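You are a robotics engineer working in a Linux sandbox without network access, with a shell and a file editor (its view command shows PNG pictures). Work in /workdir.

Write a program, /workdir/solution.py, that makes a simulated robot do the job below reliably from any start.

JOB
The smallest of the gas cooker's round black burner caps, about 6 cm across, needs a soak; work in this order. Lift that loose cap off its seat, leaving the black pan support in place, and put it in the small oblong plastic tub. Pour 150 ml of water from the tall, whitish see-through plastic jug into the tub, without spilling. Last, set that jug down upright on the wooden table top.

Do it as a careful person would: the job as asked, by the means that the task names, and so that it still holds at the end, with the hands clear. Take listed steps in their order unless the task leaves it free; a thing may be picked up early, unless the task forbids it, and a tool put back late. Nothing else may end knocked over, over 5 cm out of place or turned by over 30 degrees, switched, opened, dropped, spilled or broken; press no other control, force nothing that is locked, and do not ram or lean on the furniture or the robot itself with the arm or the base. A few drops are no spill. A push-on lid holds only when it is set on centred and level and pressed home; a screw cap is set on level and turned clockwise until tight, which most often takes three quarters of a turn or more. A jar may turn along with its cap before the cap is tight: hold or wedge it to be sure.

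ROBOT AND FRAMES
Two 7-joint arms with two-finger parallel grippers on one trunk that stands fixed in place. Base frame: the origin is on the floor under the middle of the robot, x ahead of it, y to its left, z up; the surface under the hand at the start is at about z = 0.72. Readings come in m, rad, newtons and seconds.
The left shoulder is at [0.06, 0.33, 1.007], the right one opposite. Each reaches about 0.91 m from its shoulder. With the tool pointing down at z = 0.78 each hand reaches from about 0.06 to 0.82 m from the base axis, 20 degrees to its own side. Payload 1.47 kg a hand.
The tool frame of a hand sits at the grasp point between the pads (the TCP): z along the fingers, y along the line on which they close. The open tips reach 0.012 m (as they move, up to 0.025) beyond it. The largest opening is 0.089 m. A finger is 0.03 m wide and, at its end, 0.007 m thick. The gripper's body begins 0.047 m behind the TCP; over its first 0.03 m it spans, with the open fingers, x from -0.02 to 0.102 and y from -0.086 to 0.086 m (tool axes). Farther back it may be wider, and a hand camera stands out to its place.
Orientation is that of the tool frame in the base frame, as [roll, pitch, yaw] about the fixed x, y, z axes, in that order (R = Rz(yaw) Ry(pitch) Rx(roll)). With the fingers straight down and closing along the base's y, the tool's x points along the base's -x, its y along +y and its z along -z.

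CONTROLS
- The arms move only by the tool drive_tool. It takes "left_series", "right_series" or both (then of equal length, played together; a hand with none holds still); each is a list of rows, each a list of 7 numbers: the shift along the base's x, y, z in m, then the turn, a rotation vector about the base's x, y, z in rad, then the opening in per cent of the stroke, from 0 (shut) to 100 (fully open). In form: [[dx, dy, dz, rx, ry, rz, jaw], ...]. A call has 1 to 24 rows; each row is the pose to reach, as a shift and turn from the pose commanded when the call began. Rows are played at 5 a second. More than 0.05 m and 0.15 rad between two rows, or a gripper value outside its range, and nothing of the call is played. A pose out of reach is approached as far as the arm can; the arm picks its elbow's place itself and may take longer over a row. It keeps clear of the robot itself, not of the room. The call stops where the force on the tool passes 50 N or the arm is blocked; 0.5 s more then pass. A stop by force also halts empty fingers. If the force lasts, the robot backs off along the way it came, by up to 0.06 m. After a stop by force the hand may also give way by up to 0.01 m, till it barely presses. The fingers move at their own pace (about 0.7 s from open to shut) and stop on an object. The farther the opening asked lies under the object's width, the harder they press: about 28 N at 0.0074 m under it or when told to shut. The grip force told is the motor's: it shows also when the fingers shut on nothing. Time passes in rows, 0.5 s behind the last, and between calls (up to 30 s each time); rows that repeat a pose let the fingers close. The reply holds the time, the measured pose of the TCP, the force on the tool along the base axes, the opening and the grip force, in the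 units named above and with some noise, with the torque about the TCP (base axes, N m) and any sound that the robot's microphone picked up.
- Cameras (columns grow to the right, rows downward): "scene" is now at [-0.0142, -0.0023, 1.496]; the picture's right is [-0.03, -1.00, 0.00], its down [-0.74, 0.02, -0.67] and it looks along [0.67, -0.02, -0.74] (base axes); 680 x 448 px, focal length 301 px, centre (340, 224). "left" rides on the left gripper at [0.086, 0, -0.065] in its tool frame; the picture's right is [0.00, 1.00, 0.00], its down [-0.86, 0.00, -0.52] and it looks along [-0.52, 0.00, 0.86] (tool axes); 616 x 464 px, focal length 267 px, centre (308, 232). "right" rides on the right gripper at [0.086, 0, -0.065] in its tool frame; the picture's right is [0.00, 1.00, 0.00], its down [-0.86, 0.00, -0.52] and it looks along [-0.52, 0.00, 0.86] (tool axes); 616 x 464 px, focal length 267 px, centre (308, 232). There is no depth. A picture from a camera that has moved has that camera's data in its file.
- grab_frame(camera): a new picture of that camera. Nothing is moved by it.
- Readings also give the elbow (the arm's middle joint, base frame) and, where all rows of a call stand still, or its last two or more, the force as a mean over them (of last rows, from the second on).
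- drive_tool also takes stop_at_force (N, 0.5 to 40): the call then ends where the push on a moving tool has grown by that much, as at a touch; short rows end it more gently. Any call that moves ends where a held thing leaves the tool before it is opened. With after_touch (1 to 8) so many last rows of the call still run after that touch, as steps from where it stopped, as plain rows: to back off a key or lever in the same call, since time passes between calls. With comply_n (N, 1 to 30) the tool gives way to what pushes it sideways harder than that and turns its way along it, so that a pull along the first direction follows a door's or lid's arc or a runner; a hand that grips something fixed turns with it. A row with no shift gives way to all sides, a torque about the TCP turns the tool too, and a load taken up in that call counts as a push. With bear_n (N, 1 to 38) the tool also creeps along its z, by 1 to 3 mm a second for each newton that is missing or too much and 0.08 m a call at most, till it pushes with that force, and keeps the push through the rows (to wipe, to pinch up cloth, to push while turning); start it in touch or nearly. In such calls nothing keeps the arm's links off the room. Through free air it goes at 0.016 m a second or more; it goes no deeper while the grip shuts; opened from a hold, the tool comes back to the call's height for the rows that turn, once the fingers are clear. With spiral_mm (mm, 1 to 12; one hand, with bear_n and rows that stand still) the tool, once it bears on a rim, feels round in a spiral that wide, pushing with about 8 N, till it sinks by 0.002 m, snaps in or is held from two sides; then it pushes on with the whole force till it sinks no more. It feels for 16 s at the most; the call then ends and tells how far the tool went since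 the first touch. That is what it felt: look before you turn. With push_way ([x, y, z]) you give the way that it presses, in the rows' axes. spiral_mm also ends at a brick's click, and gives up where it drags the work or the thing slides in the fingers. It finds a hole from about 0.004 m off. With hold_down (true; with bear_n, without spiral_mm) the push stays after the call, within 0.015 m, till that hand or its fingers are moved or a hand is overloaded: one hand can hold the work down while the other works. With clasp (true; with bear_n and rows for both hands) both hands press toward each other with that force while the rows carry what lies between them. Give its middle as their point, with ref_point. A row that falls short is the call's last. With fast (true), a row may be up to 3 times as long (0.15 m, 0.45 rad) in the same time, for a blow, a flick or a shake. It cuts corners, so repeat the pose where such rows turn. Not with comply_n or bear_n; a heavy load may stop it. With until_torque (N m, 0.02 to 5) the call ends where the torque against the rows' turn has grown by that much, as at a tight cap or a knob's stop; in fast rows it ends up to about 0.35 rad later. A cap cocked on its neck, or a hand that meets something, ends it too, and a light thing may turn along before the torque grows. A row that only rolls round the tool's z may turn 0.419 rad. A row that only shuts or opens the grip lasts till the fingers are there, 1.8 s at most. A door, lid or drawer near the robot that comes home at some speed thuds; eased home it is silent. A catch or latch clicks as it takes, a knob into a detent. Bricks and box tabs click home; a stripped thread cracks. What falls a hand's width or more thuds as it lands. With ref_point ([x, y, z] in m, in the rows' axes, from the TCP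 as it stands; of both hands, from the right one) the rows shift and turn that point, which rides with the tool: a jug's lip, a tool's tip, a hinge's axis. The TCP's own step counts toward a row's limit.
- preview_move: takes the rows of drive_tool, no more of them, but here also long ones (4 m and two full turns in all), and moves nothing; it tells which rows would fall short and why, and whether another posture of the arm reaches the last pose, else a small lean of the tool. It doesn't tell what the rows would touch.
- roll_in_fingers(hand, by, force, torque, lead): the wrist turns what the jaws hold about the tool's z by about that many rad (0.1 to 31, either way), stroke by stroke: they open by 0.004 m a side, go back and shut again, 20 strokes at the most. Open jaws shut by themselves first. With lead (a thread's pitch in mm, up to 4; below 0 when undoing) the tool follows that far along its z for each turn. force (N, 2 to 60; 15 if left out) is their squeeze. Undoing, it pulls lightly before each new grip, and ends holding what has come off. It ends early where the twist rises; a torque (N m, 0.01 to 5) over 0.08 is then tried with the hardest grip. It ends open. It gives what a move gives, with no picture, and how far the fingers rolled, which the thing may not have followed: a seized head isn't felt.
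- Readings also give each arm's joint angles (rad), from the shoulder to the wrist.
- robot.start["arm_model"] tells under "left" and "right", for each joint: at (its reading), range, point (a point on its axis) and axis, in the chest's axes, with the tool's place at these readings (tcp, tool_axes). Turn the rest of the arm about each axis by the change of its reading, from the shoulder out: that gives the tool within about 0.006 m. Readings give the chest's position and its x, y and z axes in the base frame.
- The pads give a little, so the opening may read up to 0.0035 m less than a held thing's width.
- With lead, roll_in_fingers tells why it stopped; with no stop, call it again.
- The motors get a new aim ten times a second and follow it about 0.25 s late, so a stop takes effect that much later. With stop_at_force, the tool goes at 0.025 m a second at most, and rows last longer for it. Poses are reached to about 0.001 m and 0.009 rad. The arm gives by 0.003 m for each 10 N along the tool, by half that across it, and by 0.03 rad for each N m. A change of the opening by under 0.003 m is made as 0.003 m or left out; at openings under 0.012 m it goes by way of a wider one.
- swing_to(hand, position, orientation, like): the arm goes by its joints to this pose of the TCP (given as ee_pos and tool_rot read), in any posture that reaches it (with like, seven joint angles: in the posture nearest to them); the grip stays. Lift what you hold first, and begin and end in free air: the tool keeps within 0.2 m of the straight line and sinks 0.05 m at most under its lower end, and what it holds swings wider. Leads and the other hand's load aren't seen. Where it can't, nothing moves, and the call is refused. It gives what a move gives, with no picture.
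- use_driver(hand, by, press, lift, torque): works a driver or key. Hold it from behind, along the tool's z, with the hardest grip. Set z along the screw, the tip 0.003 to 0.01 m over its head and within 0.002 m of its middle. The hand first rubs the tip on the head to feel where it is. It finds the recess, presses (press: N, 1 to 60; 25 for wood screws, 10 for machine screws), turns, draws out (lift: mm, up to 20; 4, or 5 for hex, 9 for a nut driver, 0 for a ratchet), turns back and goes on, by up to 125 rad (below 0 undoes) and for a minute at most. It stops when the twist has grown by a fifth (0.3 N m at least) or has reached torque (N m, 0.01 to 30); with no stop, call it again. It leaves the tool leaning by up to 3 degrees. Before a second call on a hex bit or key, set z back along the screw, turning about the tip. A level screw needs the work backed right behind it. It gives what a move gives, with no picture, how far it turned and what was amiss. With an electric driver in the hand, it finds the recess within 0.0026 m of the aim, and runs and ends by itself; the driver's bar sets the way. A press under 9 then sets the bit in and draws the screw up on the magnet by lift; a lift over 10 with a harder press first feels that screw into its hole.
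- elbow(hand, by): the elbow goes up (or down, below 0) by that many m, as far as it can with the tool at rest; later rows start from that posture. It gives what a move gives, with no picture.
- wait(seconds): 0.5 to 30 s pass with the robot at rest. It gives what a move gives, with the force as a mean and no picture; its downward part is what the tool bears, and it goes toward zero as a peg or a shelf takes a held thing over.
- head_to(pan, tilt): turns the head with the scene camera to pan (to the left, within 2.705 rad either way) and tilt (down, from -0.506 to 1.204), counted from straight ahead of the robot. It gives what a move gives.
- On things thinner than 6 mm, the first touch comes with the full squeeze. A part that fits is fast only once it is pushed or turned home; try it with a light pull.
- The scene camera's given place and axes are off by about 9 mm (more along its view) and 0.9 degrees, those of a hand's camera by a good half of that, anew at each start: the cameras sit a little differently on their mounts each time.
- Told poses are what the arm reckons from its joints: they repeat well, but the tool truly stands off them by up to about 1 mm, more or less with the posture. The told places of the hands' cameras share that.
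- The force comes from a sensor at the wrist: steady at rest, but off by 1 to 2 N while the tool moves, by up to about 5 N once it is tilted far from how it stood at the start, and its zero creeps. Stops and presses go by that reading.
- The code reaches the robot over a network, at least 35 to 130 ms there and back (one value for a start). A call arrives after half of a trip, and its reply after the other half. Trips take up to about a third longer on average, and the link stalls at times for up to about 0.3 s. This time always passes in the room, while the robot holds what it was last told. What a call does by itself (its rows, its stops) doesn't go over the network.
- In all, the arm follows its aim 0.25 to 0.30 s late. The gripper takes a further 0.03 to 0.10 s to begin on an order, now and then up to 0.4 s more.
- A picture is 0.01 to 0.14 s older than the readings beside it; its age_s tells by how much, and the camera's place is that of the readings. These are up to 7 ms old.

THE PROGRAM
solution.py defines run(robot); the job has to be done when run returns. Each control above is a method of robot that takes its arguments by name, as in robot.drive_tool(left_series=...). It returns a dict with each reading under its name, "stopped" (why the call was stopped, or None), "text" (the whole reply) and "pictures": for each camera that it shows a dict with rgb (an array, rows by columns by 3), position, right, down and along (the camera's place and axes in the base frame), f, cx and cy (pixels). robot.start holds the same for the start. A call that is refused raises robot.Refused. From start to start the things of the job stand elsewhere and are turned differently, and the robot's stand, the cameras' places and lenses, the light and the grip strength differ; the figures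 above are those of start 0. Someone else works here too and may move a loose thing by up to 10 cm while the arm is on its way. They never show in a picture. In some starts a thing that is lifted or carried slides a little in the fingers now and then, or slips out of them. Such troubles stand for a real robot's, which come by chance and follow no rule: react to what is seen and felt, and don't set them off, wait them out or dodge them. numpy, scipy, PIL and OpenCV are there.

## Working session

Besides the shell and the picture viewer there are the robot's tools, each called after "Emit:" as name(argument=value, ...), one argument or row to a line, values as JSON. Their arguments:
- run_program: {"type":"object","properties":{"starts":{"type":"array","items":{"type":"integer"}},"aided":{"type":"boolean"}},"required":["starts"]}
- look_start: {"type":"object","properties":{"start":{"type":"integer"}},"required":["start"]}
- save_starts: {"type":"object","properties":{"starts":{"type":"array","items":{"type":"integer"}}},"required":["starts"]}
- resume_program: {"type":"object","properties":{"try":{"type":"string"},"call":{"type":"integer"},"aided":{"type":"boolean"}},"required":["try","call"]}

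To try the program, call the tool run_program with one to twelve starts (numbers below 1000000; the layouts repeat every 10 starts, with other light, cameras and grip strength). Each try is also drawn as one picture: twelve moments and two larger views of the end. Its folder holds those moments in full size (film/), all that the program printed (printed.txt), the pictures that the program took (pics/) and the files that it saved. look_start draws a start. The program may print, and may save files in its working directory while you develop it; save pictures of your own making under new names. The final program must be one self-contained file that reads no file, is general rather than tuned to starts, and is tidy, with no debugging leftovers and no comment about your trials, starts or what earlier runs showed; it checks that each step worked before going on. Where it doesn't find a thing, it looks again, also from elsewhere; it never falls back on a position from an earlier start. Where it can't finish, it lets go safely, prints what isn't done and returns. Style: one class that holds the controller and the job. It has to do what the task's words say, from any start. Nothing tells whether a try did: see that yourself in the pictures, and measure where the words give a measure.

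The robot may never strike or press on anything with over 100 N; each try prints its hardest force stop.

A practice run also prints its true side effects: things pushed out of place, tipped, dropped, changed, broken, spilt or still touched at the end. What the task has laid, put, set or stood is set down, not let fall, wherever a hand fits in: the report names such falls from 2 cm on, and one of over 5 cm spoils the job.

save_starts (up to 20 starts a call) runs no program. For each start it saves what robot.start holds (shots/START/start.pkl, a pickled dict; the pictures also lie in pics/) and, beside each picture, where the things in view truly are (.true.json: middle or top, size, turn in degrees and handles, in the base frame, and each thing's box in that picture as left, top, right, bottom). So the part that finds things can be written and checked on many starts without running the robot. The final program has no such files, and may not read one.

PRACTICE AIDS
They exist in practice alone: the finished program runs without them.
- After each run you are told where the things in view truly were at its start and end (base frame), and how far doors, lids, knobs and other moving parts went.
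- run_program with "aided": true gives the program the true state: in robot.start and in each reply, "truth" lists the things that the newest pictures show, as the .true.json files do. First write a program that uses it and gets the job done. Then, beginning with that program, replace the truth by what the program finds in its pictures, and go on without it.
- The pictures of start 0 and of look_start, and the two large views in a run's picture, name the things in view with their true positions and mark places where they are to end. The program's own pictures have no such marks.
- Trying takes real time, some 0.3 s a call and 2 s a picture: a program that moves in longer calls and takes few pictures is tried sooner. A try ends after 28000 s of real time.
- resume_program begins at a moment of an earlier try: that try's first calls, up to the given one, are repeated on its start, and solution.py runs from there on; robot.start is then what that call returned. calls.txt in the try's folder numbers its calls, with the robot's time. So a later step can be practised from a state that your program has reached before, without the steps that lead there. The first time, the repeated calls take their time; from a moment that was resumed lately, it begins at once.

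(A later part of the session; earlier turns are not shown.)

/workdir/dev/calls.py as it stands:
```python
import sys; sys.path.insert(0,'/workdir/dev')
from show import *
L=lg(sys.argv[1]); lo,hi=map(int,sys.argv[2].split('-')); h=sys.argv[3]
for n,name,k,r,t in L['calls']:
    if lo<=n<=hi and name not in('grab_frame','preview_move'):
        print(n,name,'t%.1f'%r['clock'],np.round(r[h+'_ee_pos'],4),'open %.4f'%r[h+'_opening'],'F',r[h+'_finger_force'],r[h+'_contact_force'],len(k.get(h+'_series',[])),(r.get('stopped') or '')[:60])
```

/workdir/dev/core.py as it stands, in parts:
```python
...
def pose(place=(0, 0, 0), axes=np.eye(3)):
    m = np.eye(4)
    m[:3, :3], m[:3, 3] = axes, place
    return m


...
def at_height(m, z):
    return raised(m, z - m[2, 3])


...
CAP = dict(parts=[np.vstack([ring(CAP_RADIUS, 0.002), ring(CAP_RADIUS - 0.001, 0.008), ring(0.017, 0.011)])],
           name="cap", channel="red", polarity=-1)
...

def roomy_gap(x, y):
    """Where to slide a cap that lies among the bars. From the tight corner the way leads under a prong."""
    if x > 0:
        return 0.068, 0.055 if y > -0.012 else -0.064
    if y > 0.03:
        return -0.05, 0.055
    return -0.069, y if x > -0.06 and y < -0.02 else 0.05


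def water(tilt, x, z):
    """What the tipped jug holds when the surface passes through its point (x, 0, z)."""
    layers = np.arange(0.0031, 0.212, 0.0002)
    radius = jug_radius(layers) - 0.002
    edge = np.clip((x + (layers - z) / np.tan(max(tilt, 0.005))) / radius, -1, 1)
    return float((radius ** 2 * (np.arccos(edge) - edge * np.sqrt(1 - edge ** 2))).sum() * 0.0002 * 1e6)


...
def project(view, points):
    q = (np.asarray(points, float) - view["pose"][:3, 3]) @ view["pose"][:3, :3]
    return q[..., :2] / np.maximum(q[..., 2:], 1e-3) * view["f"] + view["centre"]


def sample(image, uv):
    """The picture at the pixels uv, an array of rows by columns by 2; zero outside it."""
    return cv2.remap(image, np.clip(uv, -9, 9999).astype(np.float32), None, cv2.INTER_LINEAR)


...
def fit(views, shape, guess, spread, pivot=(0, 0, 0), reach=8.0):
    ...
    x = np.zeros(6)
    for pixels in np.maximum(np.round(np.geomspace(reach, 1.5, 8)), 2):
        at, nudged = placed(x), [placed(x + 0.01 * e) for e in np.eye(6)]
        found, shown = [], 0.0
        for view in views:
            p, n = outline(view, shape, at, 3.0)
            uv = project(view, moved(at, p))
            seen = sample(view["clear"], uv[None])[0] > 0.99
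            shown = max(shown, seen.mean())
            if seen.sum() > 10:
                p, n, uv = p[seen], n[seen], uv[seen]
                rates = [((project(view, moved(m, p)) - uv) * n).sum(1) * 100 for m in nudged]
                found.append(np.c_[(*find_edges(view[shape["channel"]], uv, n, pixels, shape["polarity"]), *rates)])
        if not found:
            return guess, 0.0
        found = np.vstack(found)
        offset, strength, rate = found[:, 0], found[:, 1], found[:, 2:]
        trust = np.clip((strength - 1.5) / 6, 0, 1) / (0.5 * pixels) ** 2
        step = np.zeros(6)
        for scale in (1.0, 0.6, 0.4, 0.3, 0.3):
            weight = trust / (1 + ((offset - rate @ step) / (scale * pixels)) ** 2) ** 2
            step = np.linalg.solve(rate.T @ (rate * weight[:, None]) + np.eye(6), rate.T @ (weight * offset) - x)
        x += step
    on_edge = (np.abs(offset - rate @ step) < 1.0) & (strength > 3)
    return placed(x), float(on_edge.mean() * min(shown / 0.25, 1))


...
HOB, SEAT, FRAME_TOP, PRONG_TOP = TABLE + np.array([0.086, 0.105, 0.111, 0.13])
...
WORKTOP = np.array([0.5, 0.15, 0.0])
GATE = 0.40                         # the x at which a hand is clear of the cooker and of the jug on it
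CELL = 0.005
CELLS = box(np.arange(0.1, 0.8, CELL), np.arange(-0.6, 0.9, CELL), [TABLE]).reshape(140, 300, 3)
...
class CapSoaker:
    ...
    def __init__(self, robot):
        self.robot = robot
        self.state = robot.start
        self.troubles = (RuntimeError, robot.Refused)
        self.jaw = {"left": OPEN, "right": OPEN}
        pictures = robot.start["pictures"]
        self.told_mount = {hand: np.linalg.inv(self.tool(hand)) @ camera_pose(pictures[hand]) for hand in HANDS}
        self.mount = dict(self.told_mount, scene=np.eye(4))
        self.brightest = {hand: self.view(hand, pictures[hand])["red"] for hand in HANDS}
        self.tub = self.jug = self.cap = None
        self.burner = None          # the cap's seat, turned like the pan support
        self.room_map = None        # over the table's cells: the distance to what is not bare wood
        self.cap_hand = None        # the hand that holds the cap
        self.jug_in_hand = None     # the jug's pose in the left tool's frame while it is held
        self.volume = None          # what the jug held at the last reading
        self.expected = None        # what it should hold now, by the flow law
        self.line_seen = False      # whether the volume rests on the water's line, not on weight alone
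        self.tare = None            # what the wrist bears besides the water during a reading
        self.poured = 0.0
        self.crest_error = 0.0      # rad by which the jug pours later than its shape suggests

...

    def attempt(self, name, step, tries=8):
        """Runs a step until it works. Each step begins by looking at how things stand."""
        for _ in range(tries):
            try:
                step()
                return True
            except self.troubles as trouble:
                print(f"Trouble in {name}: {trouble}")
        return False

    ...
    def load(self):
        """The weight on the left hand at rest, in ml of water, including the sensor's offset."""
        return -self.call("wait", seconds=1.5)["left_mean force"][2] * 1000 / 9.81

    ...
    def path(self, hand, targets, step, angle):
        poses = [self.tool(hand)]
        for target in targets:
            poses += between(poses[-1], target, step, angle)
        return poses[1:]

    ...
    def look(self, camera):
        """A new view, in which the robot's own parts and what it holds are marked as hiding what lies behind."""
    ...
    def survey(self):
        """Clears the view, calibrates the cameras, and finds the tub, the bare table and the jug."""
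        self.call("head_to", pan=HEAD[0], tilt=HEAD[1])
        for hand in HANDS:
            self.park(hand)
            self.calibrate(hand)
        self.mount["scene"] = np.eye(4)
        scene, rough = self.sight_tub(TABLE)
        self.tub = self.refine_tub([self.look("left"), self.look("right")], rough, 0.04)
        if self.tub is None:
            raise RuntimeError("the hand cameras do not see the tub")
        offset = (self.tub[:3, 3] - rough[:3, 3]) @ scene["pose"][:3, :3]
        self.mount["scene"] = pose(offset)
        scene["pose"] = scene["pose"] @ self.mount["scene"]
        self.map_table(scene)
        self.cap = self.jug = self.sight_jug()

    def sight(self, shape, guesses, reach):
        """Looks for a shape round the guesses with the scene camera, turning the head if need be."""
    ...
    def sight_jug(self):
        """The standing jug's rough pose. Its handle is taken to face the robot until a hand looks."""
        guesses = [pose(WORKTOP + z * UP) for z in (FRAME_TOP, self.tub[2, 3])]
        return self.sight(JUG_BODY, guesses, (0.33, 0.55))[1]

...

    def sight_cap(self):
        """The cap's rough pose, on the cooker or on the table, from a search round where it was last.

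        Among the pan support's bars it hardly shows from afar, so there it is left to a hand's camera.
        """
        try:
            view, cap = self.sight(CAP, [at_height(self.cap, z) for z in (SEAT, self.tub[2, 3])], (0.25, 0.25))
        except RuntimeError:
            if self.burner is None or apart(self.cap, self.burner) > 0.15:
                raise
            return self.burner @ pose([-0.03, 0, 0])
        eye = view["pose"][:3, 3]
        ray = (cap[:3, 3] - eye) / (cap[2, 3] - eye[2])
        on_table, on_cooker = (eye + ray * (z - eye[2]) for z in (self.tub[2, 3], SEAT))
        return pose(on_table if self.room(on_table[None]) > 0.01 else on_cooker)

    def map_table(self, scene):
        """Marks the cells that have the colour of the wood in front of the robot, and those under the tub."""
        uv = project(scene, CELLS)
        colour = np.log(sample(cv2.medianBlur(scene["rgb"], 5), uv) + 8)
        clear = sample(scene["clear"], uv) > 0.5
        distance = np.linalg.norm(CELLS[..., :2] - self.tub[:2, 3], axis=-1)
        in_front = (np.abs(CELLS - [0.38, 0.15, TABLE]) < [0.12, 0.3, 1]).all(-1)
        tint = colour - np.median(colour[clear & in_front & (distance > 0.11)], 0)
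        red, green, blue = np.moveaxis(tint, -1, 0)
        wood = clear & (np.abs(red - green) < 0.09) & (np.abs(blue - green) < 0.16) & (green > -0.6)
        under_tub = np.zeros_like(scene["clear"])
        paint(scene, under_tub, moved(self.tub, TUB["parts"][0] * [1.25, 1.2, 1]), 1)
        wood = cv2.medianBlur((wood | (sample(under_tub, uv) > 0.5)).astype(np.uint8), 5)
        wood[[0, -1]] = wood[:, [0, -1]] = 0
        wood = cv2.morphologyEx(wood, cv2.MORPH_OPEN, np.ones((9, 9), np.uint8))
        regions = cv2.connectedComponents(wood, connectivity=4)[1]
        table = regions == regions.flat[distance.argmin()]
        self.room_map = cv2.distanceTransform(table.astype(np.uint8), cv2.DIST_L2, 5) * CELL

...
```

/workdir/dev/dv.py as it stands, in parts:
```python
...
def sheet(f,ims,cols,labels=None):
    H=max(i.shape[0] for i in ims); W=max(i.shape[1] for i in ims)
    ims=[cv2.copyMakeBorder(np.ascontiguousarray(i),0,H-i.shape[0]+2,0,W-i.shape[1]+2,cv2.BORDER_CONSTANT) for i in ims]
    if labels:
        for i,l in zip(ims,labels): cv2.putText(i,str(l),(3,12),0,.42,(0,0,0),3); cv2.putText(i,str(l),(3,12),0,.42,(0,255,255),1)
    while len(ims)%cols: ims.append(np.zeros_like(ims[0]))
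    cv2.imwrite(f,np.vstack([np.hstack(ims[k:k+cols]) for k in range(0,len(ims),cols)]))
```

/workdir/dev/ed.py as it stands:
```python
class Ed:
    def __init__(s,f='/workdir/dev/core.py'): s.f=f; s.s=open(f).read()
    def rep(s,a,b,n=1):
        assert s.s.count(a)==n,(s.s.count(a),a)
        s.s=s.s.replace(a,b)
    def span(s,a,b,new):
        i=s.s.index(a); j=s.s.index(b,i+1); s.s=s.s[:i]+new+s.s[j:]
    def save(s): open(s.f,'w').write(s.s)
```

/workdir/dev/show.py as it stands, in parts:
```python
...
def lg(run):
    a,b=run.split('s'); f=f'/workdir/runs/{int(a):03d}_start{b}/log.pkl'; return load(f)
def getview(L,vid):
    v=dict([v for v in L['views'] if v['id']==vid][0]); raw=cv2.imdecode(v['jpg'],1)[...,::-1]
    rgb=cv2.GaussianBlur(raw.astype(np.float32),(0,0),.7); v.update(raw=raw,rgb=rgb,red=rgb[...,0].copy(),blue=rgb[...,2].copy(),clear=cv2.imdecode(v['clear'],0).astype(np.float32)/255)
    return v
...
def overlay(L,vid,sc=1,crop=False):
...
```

```bash
cd /workdir && python3 dev/calls.py 12s28 73-80 right; python3 dev/calls.py 12s28 94-100 right;  python3 dev/calls.py 12s28 114-120 right; grep -A1 "slide_cap\|refine_cap" runs/012_start22/dev.txt | grep "< slide\|< refine" | cut -c1-170 | head -14; python3 dev/calls.py 12s22 62-100 right; grep "< slide\|< refine\|< find_tub\|! " runs/012_start20/dev.txt | cut -c1-200
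```

```text
73 drive_tool t92.6 [ 0.7198 -0.1155  0.8849] open 0.0000 F 16.0 [-0.3, 0.0, 0.1] 1 
74 drive_tool t93.6 [ 0.7269 -0.1139  0.8852] open 0.0000 F 16.0 [-0.3, 0.0, 0.1] 2 
75 drive_tool t96.2 [ 0.7263 -0.1145  0.8569] open 0.0000 F 16.0 [-0.4, 0.1, 0.1] 10 
76 drive_tool t97.6 [ 0.7268 -0.1143  0.8518] open 0.0000 F 16.2 [-0.4, -0.6, 1.1] 9 stopped in row 4 (right hand): the force on the tool changed
77 drive_tool t100.0 [ 0.7507 -0.1191  0.8405] open 0.0000 F 17.5 [-0.6, -0.1, 0.2] 17 
78 drive_tool t101.0 [ 0.7485 -0.1206  0.8563] open 0.0000 F 16.0 [-0.3, 0.0, 0.4] 4 
79 drive_tool t102.2 [ 0.7472 -0.1209  0.8691] open 0.0000 F 16.0 [-0.5, 0.3, -0.2] 3 
80 drive_tool t103.0 [ 0.7462 -0.1207  0.878 ] open 0.0000 F 15.8 [-0.3, 0.0, 0.2] 10 
94 drive_tool t121.3 [ 0.7249 -0.1197  0.8854] open 0.0000 F 21.3 [-0.3, -0.1, 0.1] 1 
95 drive_tool t122.3 [ 0.7249 -0.1197  0.8854] open 0.0000 F 22.2 [-0.4, 0.1, 0.1] 2 
96 drive_tool t125.2 [ 0.7244 -0.1192  0.8545] open 0.0000 F 21.4 [-0.4, 0.0, 0.2] 11 
97 drive_tool t127.2 [ 0.7244 -0.1193  0.8401] open 0.0000 F 22.0 [-0.2, -0.1, 0.5] 11 stopped in row 7 (right hand): the force on the tool changed
98 drive_tool t129.8 [ 0.7495 -0.1225  0.8403] open 0.0000 F 22.3 [-1.1, 0.6, 3.8] 15 
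99 drive_tool t130.8 [ 0.7495 -0.1225  0.8403] open 0.0000 F 22.1 [-1.1, 0.7, 3.8] 5 
100 drive_tool t132.0 [ 0.7477 -0.1244  0.8615] open 0.0000 F 21.9 [-0.3, 0.1, 0.3] 5 
114 drive_tool t149.7 [ 0.7477 -0.1219  0.8852] open 0.0000 F 22.5 [-0.2, 0.1, 0.2] 1 
115 drive_tool t150.7 [ 0.7459 -0.1231  0.8862] open 0.0000 F 22.3 [-0.4, 0.0, 0.1] 2 
116 drive_tool t153.6 [ 0.7463 -0.1226  0.8539] open 0.0000 F 22.6 [-0.3, 0.0, 0.3] 11 
117 drive_tool t155.4 [ 0.7462 -0.1228  0.841 ] open 0.0000 F 22.8 [-0.7, -0.1, 1.1] 11 stopped in row 7 (right hand): the force on the tool changed
118 drive_tool t157.7 [ 0.7673 -0.1252  0.8411] open 0.0000 F 22.7 [-8.5, -1.7, 3.9] 8 
119 drive_tool t159.0 [ 0.765  -0.1266  0.8538] open 0.0000 F 22.8 [-0.2, 0.1, 0.1] 4 
120 drive_tool t160.0 [ 0.7639 -0.1267  0.8636] open 0.0000 F 22.7 [-0.2, 0.1, 0.1] 4 
[  26.5] < refine_cap  (0.7009 -0.0116 0.8257 y-0.0 t-0.0) cap [ 0.701 -0.012  0.83 ] y180.0 t0 tub [0.447  tool [ 0.6868 -0.0455  0.9356]
[  27.9] < refine_cap  (0.7017 -0.0123 0.8262 y-0.0 t-0.0) cap [ 0.701 -0.012  0.83 ] y180.0 t0 tub [0.447  tool [ 0.7005 -0.0114  0.8843]
[  78.4] < refine_cap  (0.6213 0.0067 0.8377 y-0.0 t-0.0) cap [0.621 0.007 0.842] y136.0 t19 tub [0.447 0. tool [ 0.6568 -0.052   0.9357]
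[  79.9] < refine_cap  (0.6211 0.0064 0.8376 y-0.0 t-0.0) cap [0.621 0.007 0.842] y136.0 t19 tub [0.447 0. tool [0.6204 0.007  0.8841]
[  89.2] < slide_cap  (0.6319 0.0384 0.8376 y-0.0 t-0.0) cap [0.64  0.012 0.811] y129.0 t0 tub [0.447 0.4 tool [0.6411 0.039  0.8848]
[  90.2] < refine_cap  (0.6409 0.0133 0.8078 y-0.0 t-0.0) cap [0.64  0.012 0.811] y129.0 t0 tub [0.447 0.4 tool [0.6323 0.0381 0.8857]
[  91.3] < refine_cap  (0.6413 0.0129 0.8081 y-0.0 t-0.0) cap [0.64  0.012 0.811] y129.0 t0 tub [0.447 0.4 tool [0.6401 0.0128 0.8841]
[ 103.1] < slide_cap  (0.6319 0.0384 0.8081 y-0.0 t-0.0) cap [0.632 0.036 0.811] y129.0 t0 tub [0.447 0.4 tool [0.6316 0.0392 0.8807]
[ 104.1] < refine_cap  (0.6323 0.0373 0.8080 y-0.0 t-0.0) cap [0.632 0.036 0.811] y129.0 t0 tub [0.447 0.4 tool [0.6322 0.038  0.8859]
[ 115.4] < slide_cap  (0.6509 0.0434 0.8080 y-0.0 t-0.0) cap [0.648 0.042 0.811] y129.0 t0 tub [0.447 0.4 tool [0.651  0.0431 0.8843]
[ 116.6] < refine_cap  (0.6472 0.0425 0.8061 y-0.0 t-0.0) cap [0.648 0.042 0.811] y129.0 t0 tub [0.447 0.4 tool [0.6511 0.0433 0.8844]
[ 155.5] < refine_cap  (0.7045 -0.0065 0.8291 y-0.0 t-0.0) cap [ 0.704 -0.007  0.834] y49.0 t6 tub [0.447 0 tool [ 0.695  -0.0404  0.9348]
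[ 158.1] < refine_cap  (0.7045 -0.0069 0.8291 y-0.0 t-0.0) cap [ 0.704 -0.007  0.834] y49.0 t6 tub [0.447 0 tool [ 0.7041 -0.0072  0.8846]
[ 209.5] < refine_cap  (0.2867 -0.1231 0.7171 y-0.0 t-0.0) cap [ 0.287 -0.123  0.725] y-147.0 t180 tub [0.4 tool [ 0.36   -0.36    1.0299]
63 drive_tool t79.9 [0.6204 0.007  0.8841] open 0.0736 F 0.2 [-0.1, 0.1, -0.1] 4 
65 drive_tool t82.1 [0.6208 0.0069 0.8844] open 0.0000 F 17.0 [0.0, 0.1, 0.0] 1 
66 drive_tool t83.1 [0.6296 0.0062 0.8847] open 0.0000 F 17.3 [-0.1, 0.3, 0.1] 2 
67 drive_tool t84.8 [0.6303 0.0073 0.873 ] open 0.0000 F 17.1 [0.2, 0.2, 0.6] 11 stopped in row 6 (right hand): the force on the tool changed
68 drive_tool t87.8 [0.6409 0.0383 0.8505] open 0.0000 F 17.0 [-0.2, -0.1, 0.0] 12 
69 drive_tool t89.2 [0.6411 0.039  0.8848] open 0.0000 F 17.3 [-0.1, 0.2, 0.0] 4 
70 drive_tool t90.2 [0.6323 0.0381 0.8857] open 0.0742 F 0.1 [0.3, 0.2, -0.3] 2 
72 drive_tool t91.3 [0.6401 0.0128 0.8841] open 0.0742 F 0.1 [-0.2, 0.1, 0.2] 2 
74 drive_tool t93.4 [0.64   0.0133 0.8839] open 0.0000 F 20.3 [-0.2, 0.1, 0.1] 1 
75 drive_tool t94.4 [0.642  0.0124 0.8843] open 0.0000 F 20.3 [-0.1, 0.1, -0.1] 2 
76 drive_tool t97.2 [0.641  0.013  0.8523] open 0.0000 F 19.7 [-0.1, 0.1, 0.5] 11 
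77 drive_tool t99.1 [0.6413 0.013  0.8405] open 0.0000 F 19.5 [-0.1, 0.1, 0.4] 10 stopped in row 7 (right hand): the force on the tool changed
78 drive_tool t101.7 [0.6326 0.0378 0.8406] open 0.0000 F 22.5 [-0.1, -1.6, 4.2] 10 
79 drive_tool t103.1 [0.6316 0.0392 0.8807] open 0.0000 F 20.1 [0.0, 0.2, 0.0] 4 
80 drive_tool t104.1 [0.6322 0.038  0.8859] open 0.0742 F 0.1 [-0.2, -0.2, -0.1] 2 
82 drive_tool t106.2 [0.6322 0.0382 0.8854] open 0.0000 F 19.3 [-0.3, 0.1, -0.1] 1 
83 drive_tool t107.2 [0.6315 0.0373 0.8856] open 0.0000 F 20.4 [-0.5, 0.0, -0.5] 2 
84 drive_tool t110.0 [0.6325 0.0371 0.8528] open 0.0000 F 19.9 [0.1, 0.4, 0.2] 11 
85 drive_tool t111.8 [0.6327 0.0364 0.8405] open 0.0000 F 19.9 [-0.2, -0.4, 0.9] 10 stopped in row 6 (right hand): the force on the tool changed
86 drive_tool t113.8 [0.6508 0.0436 0.8405] open 0.0000 F 21.7 [-1.5, -0.4, 3.7] 7 
87 drive_tool t115.4 [0.651  0.0431 0.8843] open 0.0000 F 19.8 [-0.3, 0.1, 0.1] 5 
88 drive_tool t116.6 [0.6511 0.0433 0.8844] open 0.0739 F 0.0 [-0.2, 0.1, 0.2] 3 
90 drive_tool t117.9 [0.6476 0.0429 0.8751] open 0.0739 F 0.0 [-0.3, 0.0, 0.3] 3 
91 drive_tool t120.5 [0.6471 0.0422 0.845 ] open 0.0739 F 0.1 [-0.4, -0.1, 0.1] 10 
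92 drive_tool t123.0 [0.6471 0.0426 0.8231] open 0.0742 F 0.0 [-0.7, 0.0, 1.1] 10 stopped in row 10 (right hand): the force on the tool change
93 drive_tool t123.9 [0.6468 0.0421 0.8254] open 0.0739 F 0.1 [-0.4, 0.1, 0.0] 2 
94 drive_tool t125.5 [0.647  0.0425 0.8262] open 0.0637 F 27.3 [0.4, 1.2, 2.3] 1 
95 drive_tool t127.7 [0.6469 0.0423 0.8819] open 0.0637 F 28.1 [-0.3, 0.0, -0.4] 8 
96 drive_tool t130.4 [0.6474 0.0428 0.8821] open 0.0637 F 28.0 [-0.4, -0.1, -0.3] 11 
97 drive_tool t133.2 [0.3994 0.0418 0.8809] open 0.0634 F 28.0 [0.0, -0.4, -0.5] 11 
98 drive_tool t134.2 [0.3996 0.0423 0.8829] open 0.0634 F 27.3 [-0.4, -0.2, -0.4] 2 
99 drive_tool t137.0 [ 0.6469 -0.0073  0.8821] open 0.0634 F 27.1 [0.3, -0.4, -0.3] 11 
100 drive_tool t139.6 [ 0.7014 -0.0111  0.8814] open 0.0634 F 27.5 [-0.4, -0.4, 0.1] 10 
[  16.5] < find_tub True (0.3817 -0.0013 0.7202 y162.7 t0.0) cap [ 0.701 -0.112  0.83 ] y180.0 t0 tub [0.382 0.004 0.741] y163.0 t0 jug [0.62  0.027 0.937] y-4.0 t0
[  23.6] < refine_cap  (0.7017 -0.1128 0.8266 y-0.0 t-0.0) cap [ 0.701 -0.112  0.83 ] y180.0 t0 tub [0.382  tool [ 0.6979 -0.1613  0.9354]
[  25.1] < refine_cap  (0.7020 -0.1135 0.8272 y-0.0 t-0.0) cap [ 0.701 -0.112  0.83 ] y180.0 t0 tub [0.382  tool [ 0.7012 -0.1127  0.8836]
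[  54.0] < find_tub True (0.3817 -0.0013 0.7202 y162.7 t0.0) cap [ 0.695 -0.11   0.834] y150.0 t6 tub [0.382 0.004 0.741] y163.0 t0 jug [0.62  0.027 0.937] y-4.0 t0
[  59.6] < refine_cap  (0.6954 -0.1104 0.8299 y-0.0 t-0.0) cap [ 0.695 -0.11   0.834] y150.0 t6 tub [0.382  tool [ 0.6955 -0.1589  0.9348]
[  77.5] ! watch_jug RuntimeError('the hand camera does not show how the jug is held') L[ 2.1  -1.25 -1.61  2.1   0.52  0.66 -1.89] R[ 0.08  0.73  0.3   1.11 -0.21  1.33  1.15]
[  77.5] ! take_jug RuntimeError('the hand camera does not show how the jug is held') L[ 2.1  -1.25 -1.61  2.1   0.52  0.66 -1.89] R[ 0.08  0.73  0.3   1.11 -0.21  1.33  1.15]
[  77.5] ! clear_jug_from RuntimeError('the hand camera does not show how the jug is held') L[ 2.1  -1.25 -1.61  2.1   0.52  0.66 -1.89] R[ 0.08  0.73  0.3   1.11 -0.21  1.33  1.15]
[  77.5] ! hover RuntimeError('the hand camera does not show how the jug is held') L[ 2.1  -1.25 -1.61  2.1   0.52  0.66 -1.89] R[ 0.08  0.73  0.3   1.11 -0.21  1.33  1.15]
[  77.5] ! take_cap RuntimeError('the hand camera does not show how the jug is held') L[ 2.1  -1.25 -1.61  2.1   0.52  0.66 -1.89] R[ 0.08  0.73  0.3   1.11 -0.21  1.33  1.15]
[  84.2] < find_tub True (0.3817 -0.0013 0.7202 y162.7 t0.0) cap [ 0.695 -0.11   0.834] y150.0 t6 tub [0.382 0.004 0.741] y163.0 t0 jug [0.618 0.027 0.974] y-4.0 t2
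[  95.6] < refine_cap  (0.6955 -0.1109 0.8300 y-0.0 t-0.0) cap [ 0.695 -0.11   0.834] y150.0 t6 tub [0.382  tool [ 0.6941 -0.1601  0.9348]
[  98.5] < refine_cap  (0.6955 -0.1095 0.8298 y-0.0 t-0.0) cap [ 0.695 -0.11   0.834] y150.0 t6 tub [0.382  tool [ 0.6956 -0.1105  0.8846]
[ 127.6] < find_tub True (0.3817 -0.0013 0.7202 y162.7 t0.0) cap [ 0.646 -0.07   0.811] y114.0 t180 tub [0.382 0.004 0.741] y163.0 t0 jug [0.457 0.501 0.974] y13.0 t10
[ 133.3] < refine_cap  (0.6473 -0.0701 0.8079 y-0.0 t-0.0) cap [ 0.646 -0.07   0.811] y114.0 t180 tub [0.38 tool [ 0.6197 -0.1146  0.9347]
[ 134.7] < refine_cap  (0.6463 -0.0700 0.8056 y-0.0 t-0.0) cap [ 0.646 -0.07   0.811] y114.0 t180 tub [0.38 tool [ 0.6468 -0.0703  0.8849]
[ 145.6] < slide_cap  (0.6517 -0.0578 0.8056 y-0.0 t-0.0) cap [ 0.65  -0.059  0.811] y114.0 t180 tub [0.38 tool [ 0.6518 -0.0575  0.8823]
[ 146.8] < refine_cap  (0.6511 -0.0597 0.8056 y-0.0 t-0.0) cap [ 0.65  -0.059  0.811] y114.0 t180 tub [0.38 tool [ 0.6512 -0.0577  0.8847]
[ 174.4] < find_tub False (0.3747 0.0394 0.7201 y161.6 t0.0) cap [ 0.365 -0.071  0.725] y177.0 t0 tub [0.375 0.044 0.741] y162.0 t0 jug [0.457 0.501 0.974] y13.0 t10
[ 180.2] < refine_cap  (0.3650 -0.0698 0.7222 y-0.0 t-0.0) cap [ 0.365 -0.071  0.725] y177.0 t0 tub [0.375  tool [ 0.3494 -0.1179  0.8299]
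[ 181.5] ! refine_cap RuntimeError('the hand camera does not show the cap') L[ 0.94 -1.19 -1.65  2.06  0.31  1.56 -1.66] R[ 0.6   0.14  0.1   2.5  -0.02  0.5  -0.67]
[ 181.5] ! take_cap RuntimeError('the hand camera does not show the cap') L[ 0.94 -1.19 -1.65  2.06  0.31  1.56 -1.66] R[ 0.6   0.14  0.1   2.5  -0.02  0.5  -0.67]
[ 189.7] < find_tub True (0.3747 0.0394 0.7201 y161.6 t0.0) cap [ 0.365 -0.071  0.725] y177.0 t0 tub [0.375 0.044 0.741] y162.0 t0 jug [0.457 0.501 0.974] y13.0 t10
[ 195.8] < refine_cap  (0.3651 -0.0702 0.7225 y-0.0 t-0.0) cap [ 0.365 -0.071  0.725] y177.0 t0 tub [0.375  tool [ 0.3504 -0.1187  0.8304]
[ 197.1] ! refine_cap RuntimeError('the hand camera does not show the cap') L[ 0.94 -1.19 -1.64  2.06  0.31  1.56 -1.66] R[ 0.59  0.14  0.12  2.51 -0.03  0.5  -0.67]
[ 197.1] ! take_cap RuntimeError('the hand camera does not show the cap') L[ 0.94 -1.19 -1.64  2.06  0.31  1.56 -1.66] R[ 0.59  0.14  0.12  2.51 -0.03  0.5  -0.67]
[ 205.4] < find_tub True (0.3747 0.0394 0.7201 y161.6 t0.0) cap [ 0.365 -0.071  0.725] y177.0 t0 tub [0.375 0.044 0.741] y162.0 t0 jug [0.457 0.501 0.974] y13.0 t10
[ 211.2] < refine_cap  (0.3651 -0.0700 0.7223 y-0.0 t-0.0) cap [ 0.365 -0.071  0.725] y177.0 t0 tub [0.375  tool [ 0.3498 -0.1176  0.8296]
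[ 212.5] < refine_cap  (0.3654 -0.0683 0.7223 y-0.0 t-0.0) cap [ 0.365 -0.071  0.725] y177.0 t0 tub [0.375  tool [ 0.3653 -0.0702  0.7798]
```

```bash
cd /workdir && grep -B8 "! watch_jug" runs/012_start20/dev.txt | cut -c1-150; for s in 25 26; do grep "> refine_cap" runs/012_start$s/dev.txt | tr '\n' ' '; echo; done; python3 - <<'E'
import sys; sys.path.insert(0,'/workdir/dev')
from show import *
for r in ('12s20','12s25','12s26'): print(r,[v['id'] for v in lg(r)['views']])
E
```

```text
[  65.7]    fit jug ['53_left'] (0.6374 0.0248 0.8325 y-4.7 t0.0) share 0.99
[  69.2] > feel call 55 left (0.5364 0.0411 0.9855 y85.3 t-90.0)
[  72.2] < feel False 
[  77.5] > watch_jug call 59
[  77.5]    fit jug ['60_left'] (0.6321 0.0244 0.8690 y-4.9 t2.0) share 0.41
[  77.5]    search jug (0.6363 0.0310 0.8706 y-9.1 t0.4) score 0.10
[  77.5]    fit jug ['60_left'] (0.6320 0.0244 0.8690 y-4.9 t2.0) share 0.41
[  77.5]    fit jug ['60_left'] (0.6321 0.0246 0.8691 y-5.0 t2.0) share 0.41
[  77.5] ! watch_jug RuntimeError('the hand camera does not show how the jug is held') L[ 2.1  -1.25 -1.61  2.1   0.52  0.66 -1.89] R[ 0.08  0.73  0.3
[  23.1] > refine_cap call 21 0.11 [  24.7] > refine_cap call 23 0.04 [  57.9] > refine_cap call 46 0.11 [  59.4] > refine_cap call 48 0.04 [ 120.9] > refine_cap call 93 0.11 [ 138.2] > refine_cap call 109 0.11 [ 155.5] > refine_cap call 125 0.11 
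[  24.5] > refine_cap call 21 0.11 [  26.2] > refine_cap call 23 0.04 [  90.6] > refine_cap call 63 0.11 
12s20 ['0_left', '0_right', '5_left', '9_right', '10_scene', '11_left', '12_right', '13_scene', '14_scene', '15_right', '16_scene', '17_scene', '18_scene', '21_right', '23_right', '34_scene', '35_right', '39_scene', '40_right', '41_scene', '42_scene', '43_scene', '46_right', '47_scene', '49_left', '51_left', '53_left', '60_left', '64_scene', '65_right', '66_scene', '67_scene', '72_right', '75_right', '86_scene', '87_right', '91_scene', '92_right', '93_scene', '94_scene', '97_right', '99_right', '107_right', '121_scene', '122_right', '123_scene', '124_scene', '127_right', '129_right', '133_scene', '134_right', '135_scene', '136_scene', '139_right', '141_right', '145_scene', '146_right', '147_scene', '148_scene', '151_right', '153_right']
12s25 ['0_left', '0_right', '5_left', '9_right', '10_scene', '11_left', '12_right', '13_scene', '14_scene', '15_right', '16_scene', '17_scene', '18_scene', '21_right', '23_right', '34_scene', '35_right', '39_scene', '40_right', '41_scene', '42_scene', '43_scene', '46_right', '48_right', '59_scene', '60_right', '64_scene', '65_right', '66_scene', '67_scene', '69_scene', '71_scene', '73_scene', '74_scene', '75_scene', '77_left', '79_left', '81_left', '88_left', '93_right', '97_scene', '98_right', '99_scene', '100_scene', '102_scene', '104_scene', '106_scene', '109_right', '113_scene', '114_right', '115_scene', '116_scene', '118_scene', '120_scene', '122_scene', '125_right']
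12s26 ['0_left', '0_right', '5_left', '9_right', '10_scene', '11_left', '12_right', '13_scene', '14_scene', '15_right', '16_scene', '17_scene', '18_scene', '21_right', '23_right', '34_scene', '35_right', '39_scene', '40_right', '41_scene', '42_scene', '43_scene', '44_scene', '46_left', '48_left', '50_left', '57_left', '63_right', '68_scene', '69_right', '70_scene', '71_scene', '80_scene', '81_right', '82_scene', '83_scene']
```

```bash
cd /workdir && python3 dev/show.py dev/m.png 3 0.75 12s20:60,127,129 12s25:60,93 12s26:35
```

```text
(no output)
```

View /workdir/dev/m.png

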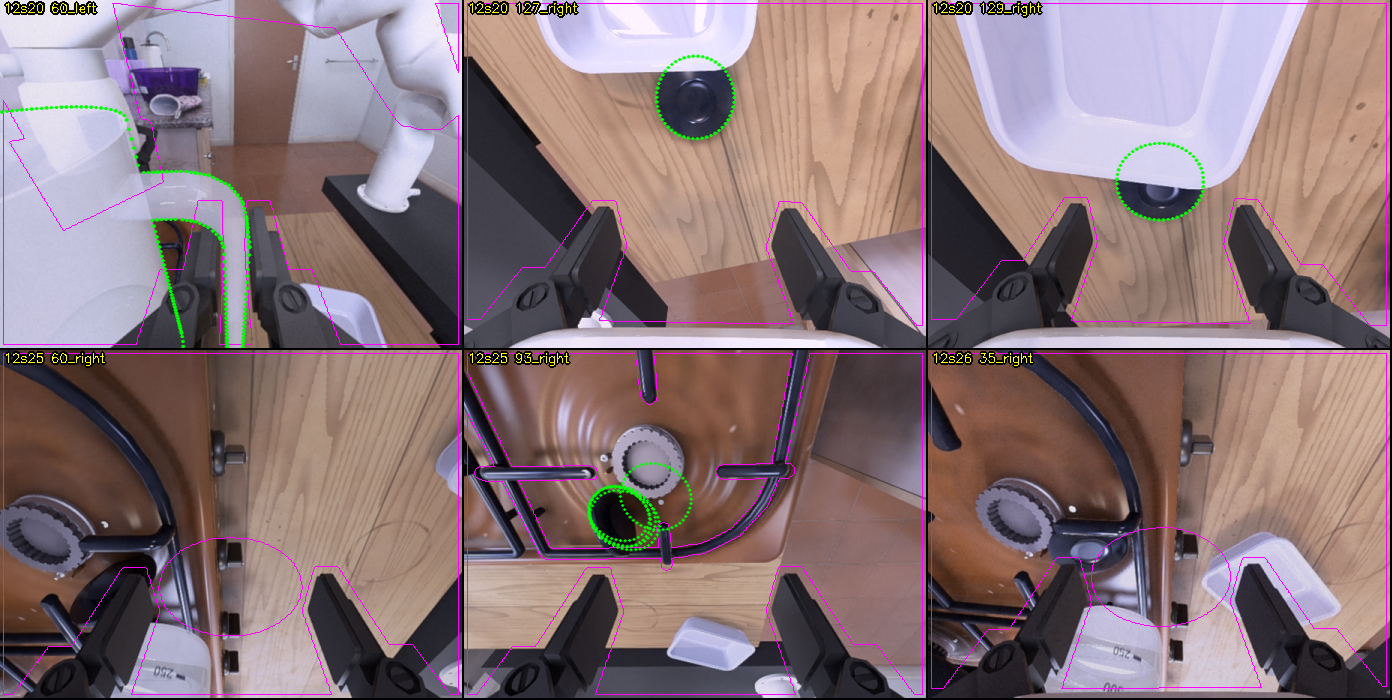

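```bash
cd /workdir && cat > dev/e5.py <<'E'
import sys; sys.path.insert(0,'/workdir/dev')
from ed import Ed
e=Ed()
e.span('def roomy_gap(','def water(tilt','''def toward_roomy_gap(x, y):
    """The next place on the way round the burner, under the prongs, to where fingers fit beside the cap."""
    bearing = (np.arctan2(y, x) + 0.2) % (2 * np.pi) - 0.2
    bearing += np.clip(2.31 - bearing, -0.7, 0.7)
    return 0.074 * np.array([np.cos(bearing), np.sin(bearing), 0])


''')
e.rep('shown = max(shown, seen.mean())','shown = max(shown, seen.mean() / 0.25, seen.sum() / 100)')
e.rep('min(shown / 0.25, 1)','min(shown, 1)')
e.rep('''GATE = 0.40                         # the x at which a hand is clear of the cooker and of the jug on it
''','')
e.rep('''        self.cap_hand = None        # the hand that holds the cap
''','''        self.cap_hand = None        # the hand that holds the cap
        self.cap_fell = False       # whether it has just slipped out of that hand
''')
e.rep('def attempt(self, name, step, tries=8):','def attempt(self, name, step, tries=15):')
e.span('    def sight_cap(self):','    def map_table(','''    def sight_cap(self):
        """The cap's rough pose. Once it has left its seat, it is a dark patch on the wood or lies by the burner."""
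        if self.burner is not None:
            view = self.look("scene")
            uv = project(view, CELLS)
            red, bare = sample(view["red"], uv), (self.room_map > CELL) & (sample(view["clear"], uv) > 0.5)
            dark = cv2.GaussianBlur(np.float32(bare & (red < 0.5 * np.median(red[bare]))), (0, 0), 0.02 / CELL)
            cell = np.unravel_index(dark.argmax(), dark.shape)
            return pose([*CELLS[cell][:2], self.tub[2, 3]] if dark[cell] > 0.2 else self.burner[:3, 3])
        view, cap = self.sight(CAP, [at_height(self.jug, z) for z in (SEAT, self.tub[2, 3])], (0.25, 0.25))
        return cap

''')
e.rep('self.cap = self.jug = self.sight_jug()','self.jug = self.sight_jug()')
e.save()
E
python3 dev/e5.py; sed -n '/def sight(self/,/def sight_tub/p' dev/core.py; python3 - <<'E'
import sys; sys.path.insert(0,'/workdir/dev')
from show import *
import glob,re
# dark patch test on all logged scene views after a survey
for f in sorted(glob.glob('/workdir/runs/01[012]_*/log.pkl'))+sorted(glob.glob('/workdir/runs/009_*/log.pkl')):
    L=load(f); room=L['room']; out=[]
    if room is None: continue
    snaps=[s[0] for s in L.get('snaps',[]) if s[1]=='cap_in_tub']
    for n in snaps:
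        try: v=getview(L,'%d_scene'%(n+1))
        except Exception: continue
        uv=project(v,CELLS); red=sample(v['red'],uv); bare=(room>CELL)&(sample(v['clear'],uv)>.5)
        dark=cv2.GaussianBlur(np.float32(bare&(red<.5*np.median(red[bare]))),(0,0),.02/CELL); c=np.unravel_index(dark.argmax(),dark.shape)
        t=v['truth'].get('small burner cap',{}).get('centre',[0,0,0])
        out.append('%.2f%s'%(dark[c],'/T%.3f'%np.linalg.norm(CELLS[c][:2]-t[:2]) if t[2]<.78 else ''))
    print(f[14:25],' '.join(out))
E
```

```text
    def sight(self, shape, guesses, reach):
        """Looks for a shape round the guesses with the scene camera, turning the head if need be."""
        for pan, tilt in ((None, None), (0.45, 0.85), (-0.25, 0.85), HEAD):
            if pan is not None:
                self.call("head_to", pan=pan, tilt=tilt)
            view, best, merit = self.look("scene"), None, 0.5
            for guess in guesses:
                near, score = search([view], shape, [guess], [*reach, 0], 0.008 if shape is CAP else 0.012)
                found, share = fit([view], shape, near, np.array([0.01, 0.01, 1e-4, 1e-4, 1e-4, 0.15]), reach=4)
                if score * share > merit:
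                    best, merit = found, score * share
            if best is not None:
                return view, best
        raise RuntimeError(f"the scene camera does not show the {shape['name']}")

    def sight_tub(self, height):
010_start2/ 0.18 0.19 0.22 0.23 0.22 0.23 0.22 0.20
010_start3/ 0.02 0.64/T0.013
011_start10 0.00
011_start11 0.13 0.13 0.13 0.13
011_start15 0.27 0.30 0.28 0.32
011_start16 0.33 0.32 0.33 0.32
011_start18 0.00 0.00 0.00
012_start20 0.04 0.05 0.05 0.03 0.73/T0.009 0.73/T0.009 0.73/T0.009
012_start21 0.16 0.72/T0.004
012_start22 0.15 0.15 0.17 0.72/T0.011 0.72/T0.011
012_start25 0.15 0.15 0.15 0.15 0.15
012_start26 0.26 0.26 0.26 0.26
012_start28 0.01 0.01 0.09 0.09
009_start2/ 0.16 0.70/T0.005 0.70/T0.002
009_start3/ 0.02
009_start4/ 0.21 0.59/T0.012
009_start5/ 0.12 0.66/T0.006
009_start6/ 0.23 0.65/T0.014
009_start7/ 0.24 0.71/T0.014
009_start8/ 0.00 0.68/T0.011
009_start9/ 0.30 0.71/T0.009
```

```bash
cd /workdir && python3 - <<'E'
import sys; sys.path.insert(0,'/workdir/dev')
from show import *
import glob,re
ims=[];labs=[]
for f in sorted(glob.glob('/workdir/runs/01[012]_*/log.pkl'))+sorted(glob.glob('/workdir/runs/009_*/log.pkl')):
    L=load(f); room=L['room']; out=[]
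    if room is None: continue
    snaps=[s[0] for s in L.get('snaps',[]) if s[1]=='cap_in_tub']
    v0=getview(L,[v['id'] for v in L['views'] if v['camera']=='scene'][0]); v0['pose']=getview(L,[v['id'] for v in L['views'] if v['camera']=='scene'][1])['pose']
    red0=sample(v0['red'],project(v0,CELLS))
    for n in snaps:
        try: v=getview(L,'%d_scene'%(n+1))
        except Exception: continue
        uv=project(v,CELLS); red=sample(v['red'],uv); bare=(room>0)&(sample(v['clear'],uv)>.5)
        dark=cv2.GaussianBlur(np.float32(bare&(red<.55*red0)),(0,0),.02/CELL); c=np.unravel_index(dark.argmax(),dark.shape)
        t=v['truth'].get('small burner cap',{}).get('centre',[0,0,0])
        out.append('%.2f%s'%(dark[c],'/T%.3f'%np.linalg.norm(CELLS[c][:2]-t[:2]) if t[2]<.78 else ''))
    if out and len(ims)<8 and f[14:17]!='011':
        im=sample(v['rgb'][...,::-1].copy(),uv).astype(np.uint8); cv2.drawContours(im,cv2.findContours((room>0).astype(np.uint8),cv2.RETR_LIST,cv2.CHAIN_APPROX_NONE)[0],-1,(0,255,0),1)
        ims.append(cv2.resize(im[::-1,::-1],None,fx=2,fy=2)); labs.append(f[14:25])
    print(f[14:25],' '.join(out))
sheet('dev/m.png',ims,2,labs)
E
```

```text
010_start2/ 0.00 0.00 0.00 0.00 0.00 0.00 0.00 0.00
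010_start3/ 0.00 0.66/T0.013
011_start10 0.00
011_start11 0.00 0.00 0.00 0.00
011_start15 0.00 0.00 0.00 0.00
011_start16 0.00 0.00 0.00 0.00
011_start18 0.00 0.00 0.00
012_start20 0.00 0.00 0.00 0.00 0.74/T0.009 0.74/T0.009 0.74/T0.009
012_start21 0.00 0.71/T0.004
012_start22 0.00 0.00 0.00 0.72/T0.011 0.73/T0.011
012_start25 0.00 0.00 0.00 0.00 0.00
012_start26 0.00 0.00 0.00 0.00
012_start28 0.35 0.36 0.27 0.29
009_start2/ 0.00 0.70/T0.005 0.73/T0.003
009_start3/ 0.00
009_start4/ 0.00 0.66/T0.007
009_start5/ 0.00 0.70/T0.006
009_start6/ 0.00 0.68/T0.014
009_start7/ 0.00 0.72/T0.014
009_start8/ 0.00 0.69/T0.007
009_start9/ 0.00 0.73/T0.009
```

View /workdir/dev/m.png

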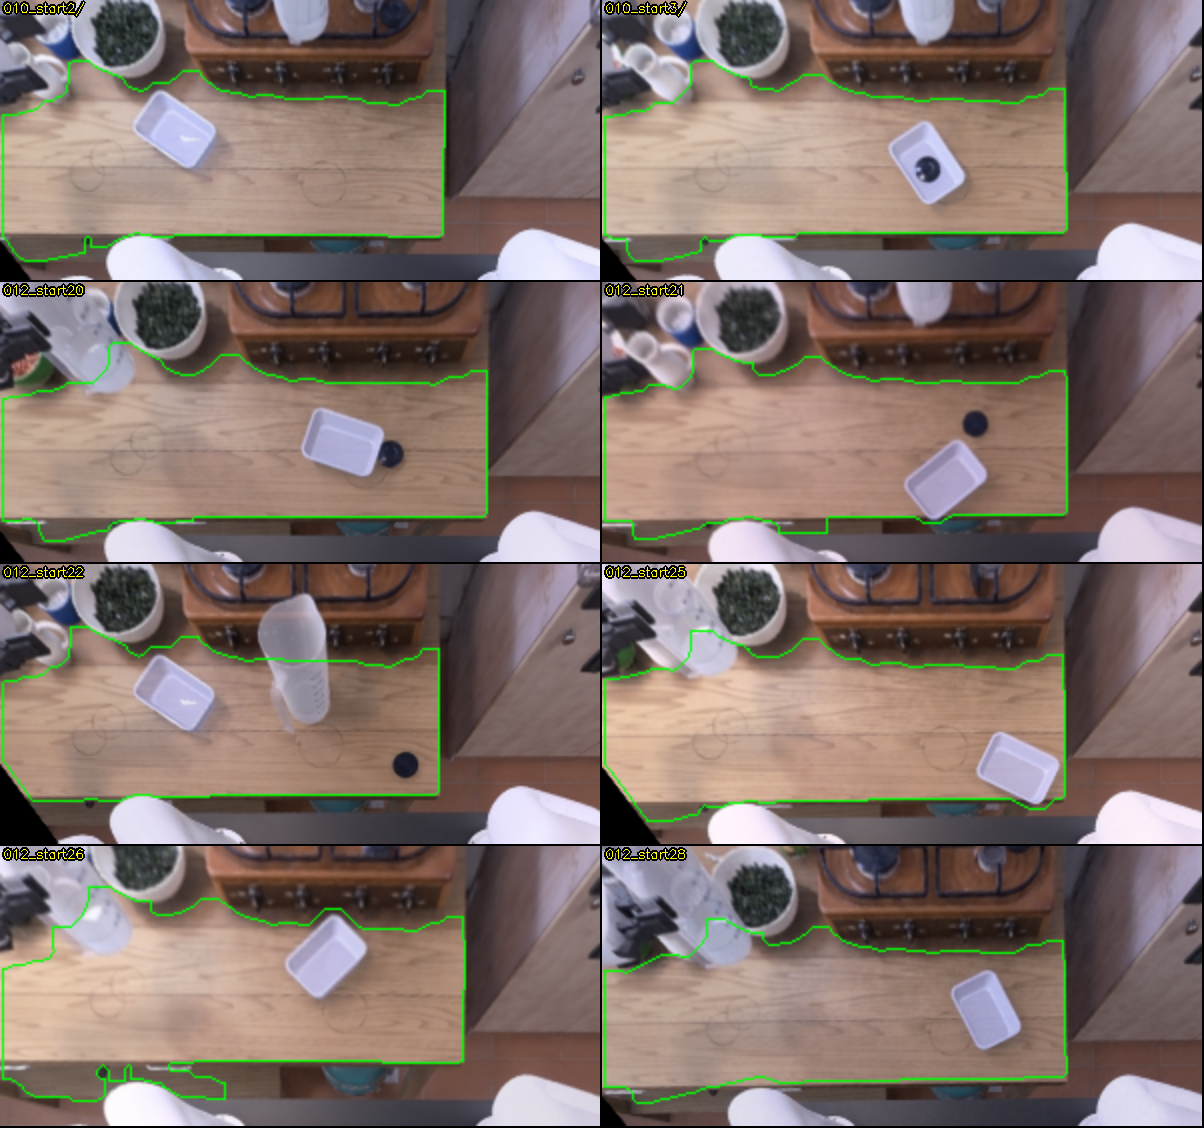

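```bash
cd /workdir && python3 - <<'E'
import sys; sys.path.insert(0,'/workdir/dev')
from show import *
L=lg('12s28'); room=L['room']; ids=[v['id'] for v in L['views'] if v['camera']=='scene']; print(ids[:6])
v0=getview(L,ids[0]); v=getview(L,ids[3]); print(np.abs(v0['pose']-v['pose']).max())
uv=project(v,CELLS); a=sample(v0['red'],uv); b=sample(v['red'],uv); d=(b<.55*a)&(room>0)&(sample(v['clear'],uv)>.5)
print(CELLS[d].mean(0),d.sum())
sheet('dev/m.png',[overlay(L,ids[0]),overlay(L,ids[3])],2,ids[0:4:3])
E
```

```text
['10_scene', '12_scene', '15_scene', '16_scene', '18_scene', '19_scene']
0.33833688798544637
[0.2102 0.6083 0.72  ] 95
```

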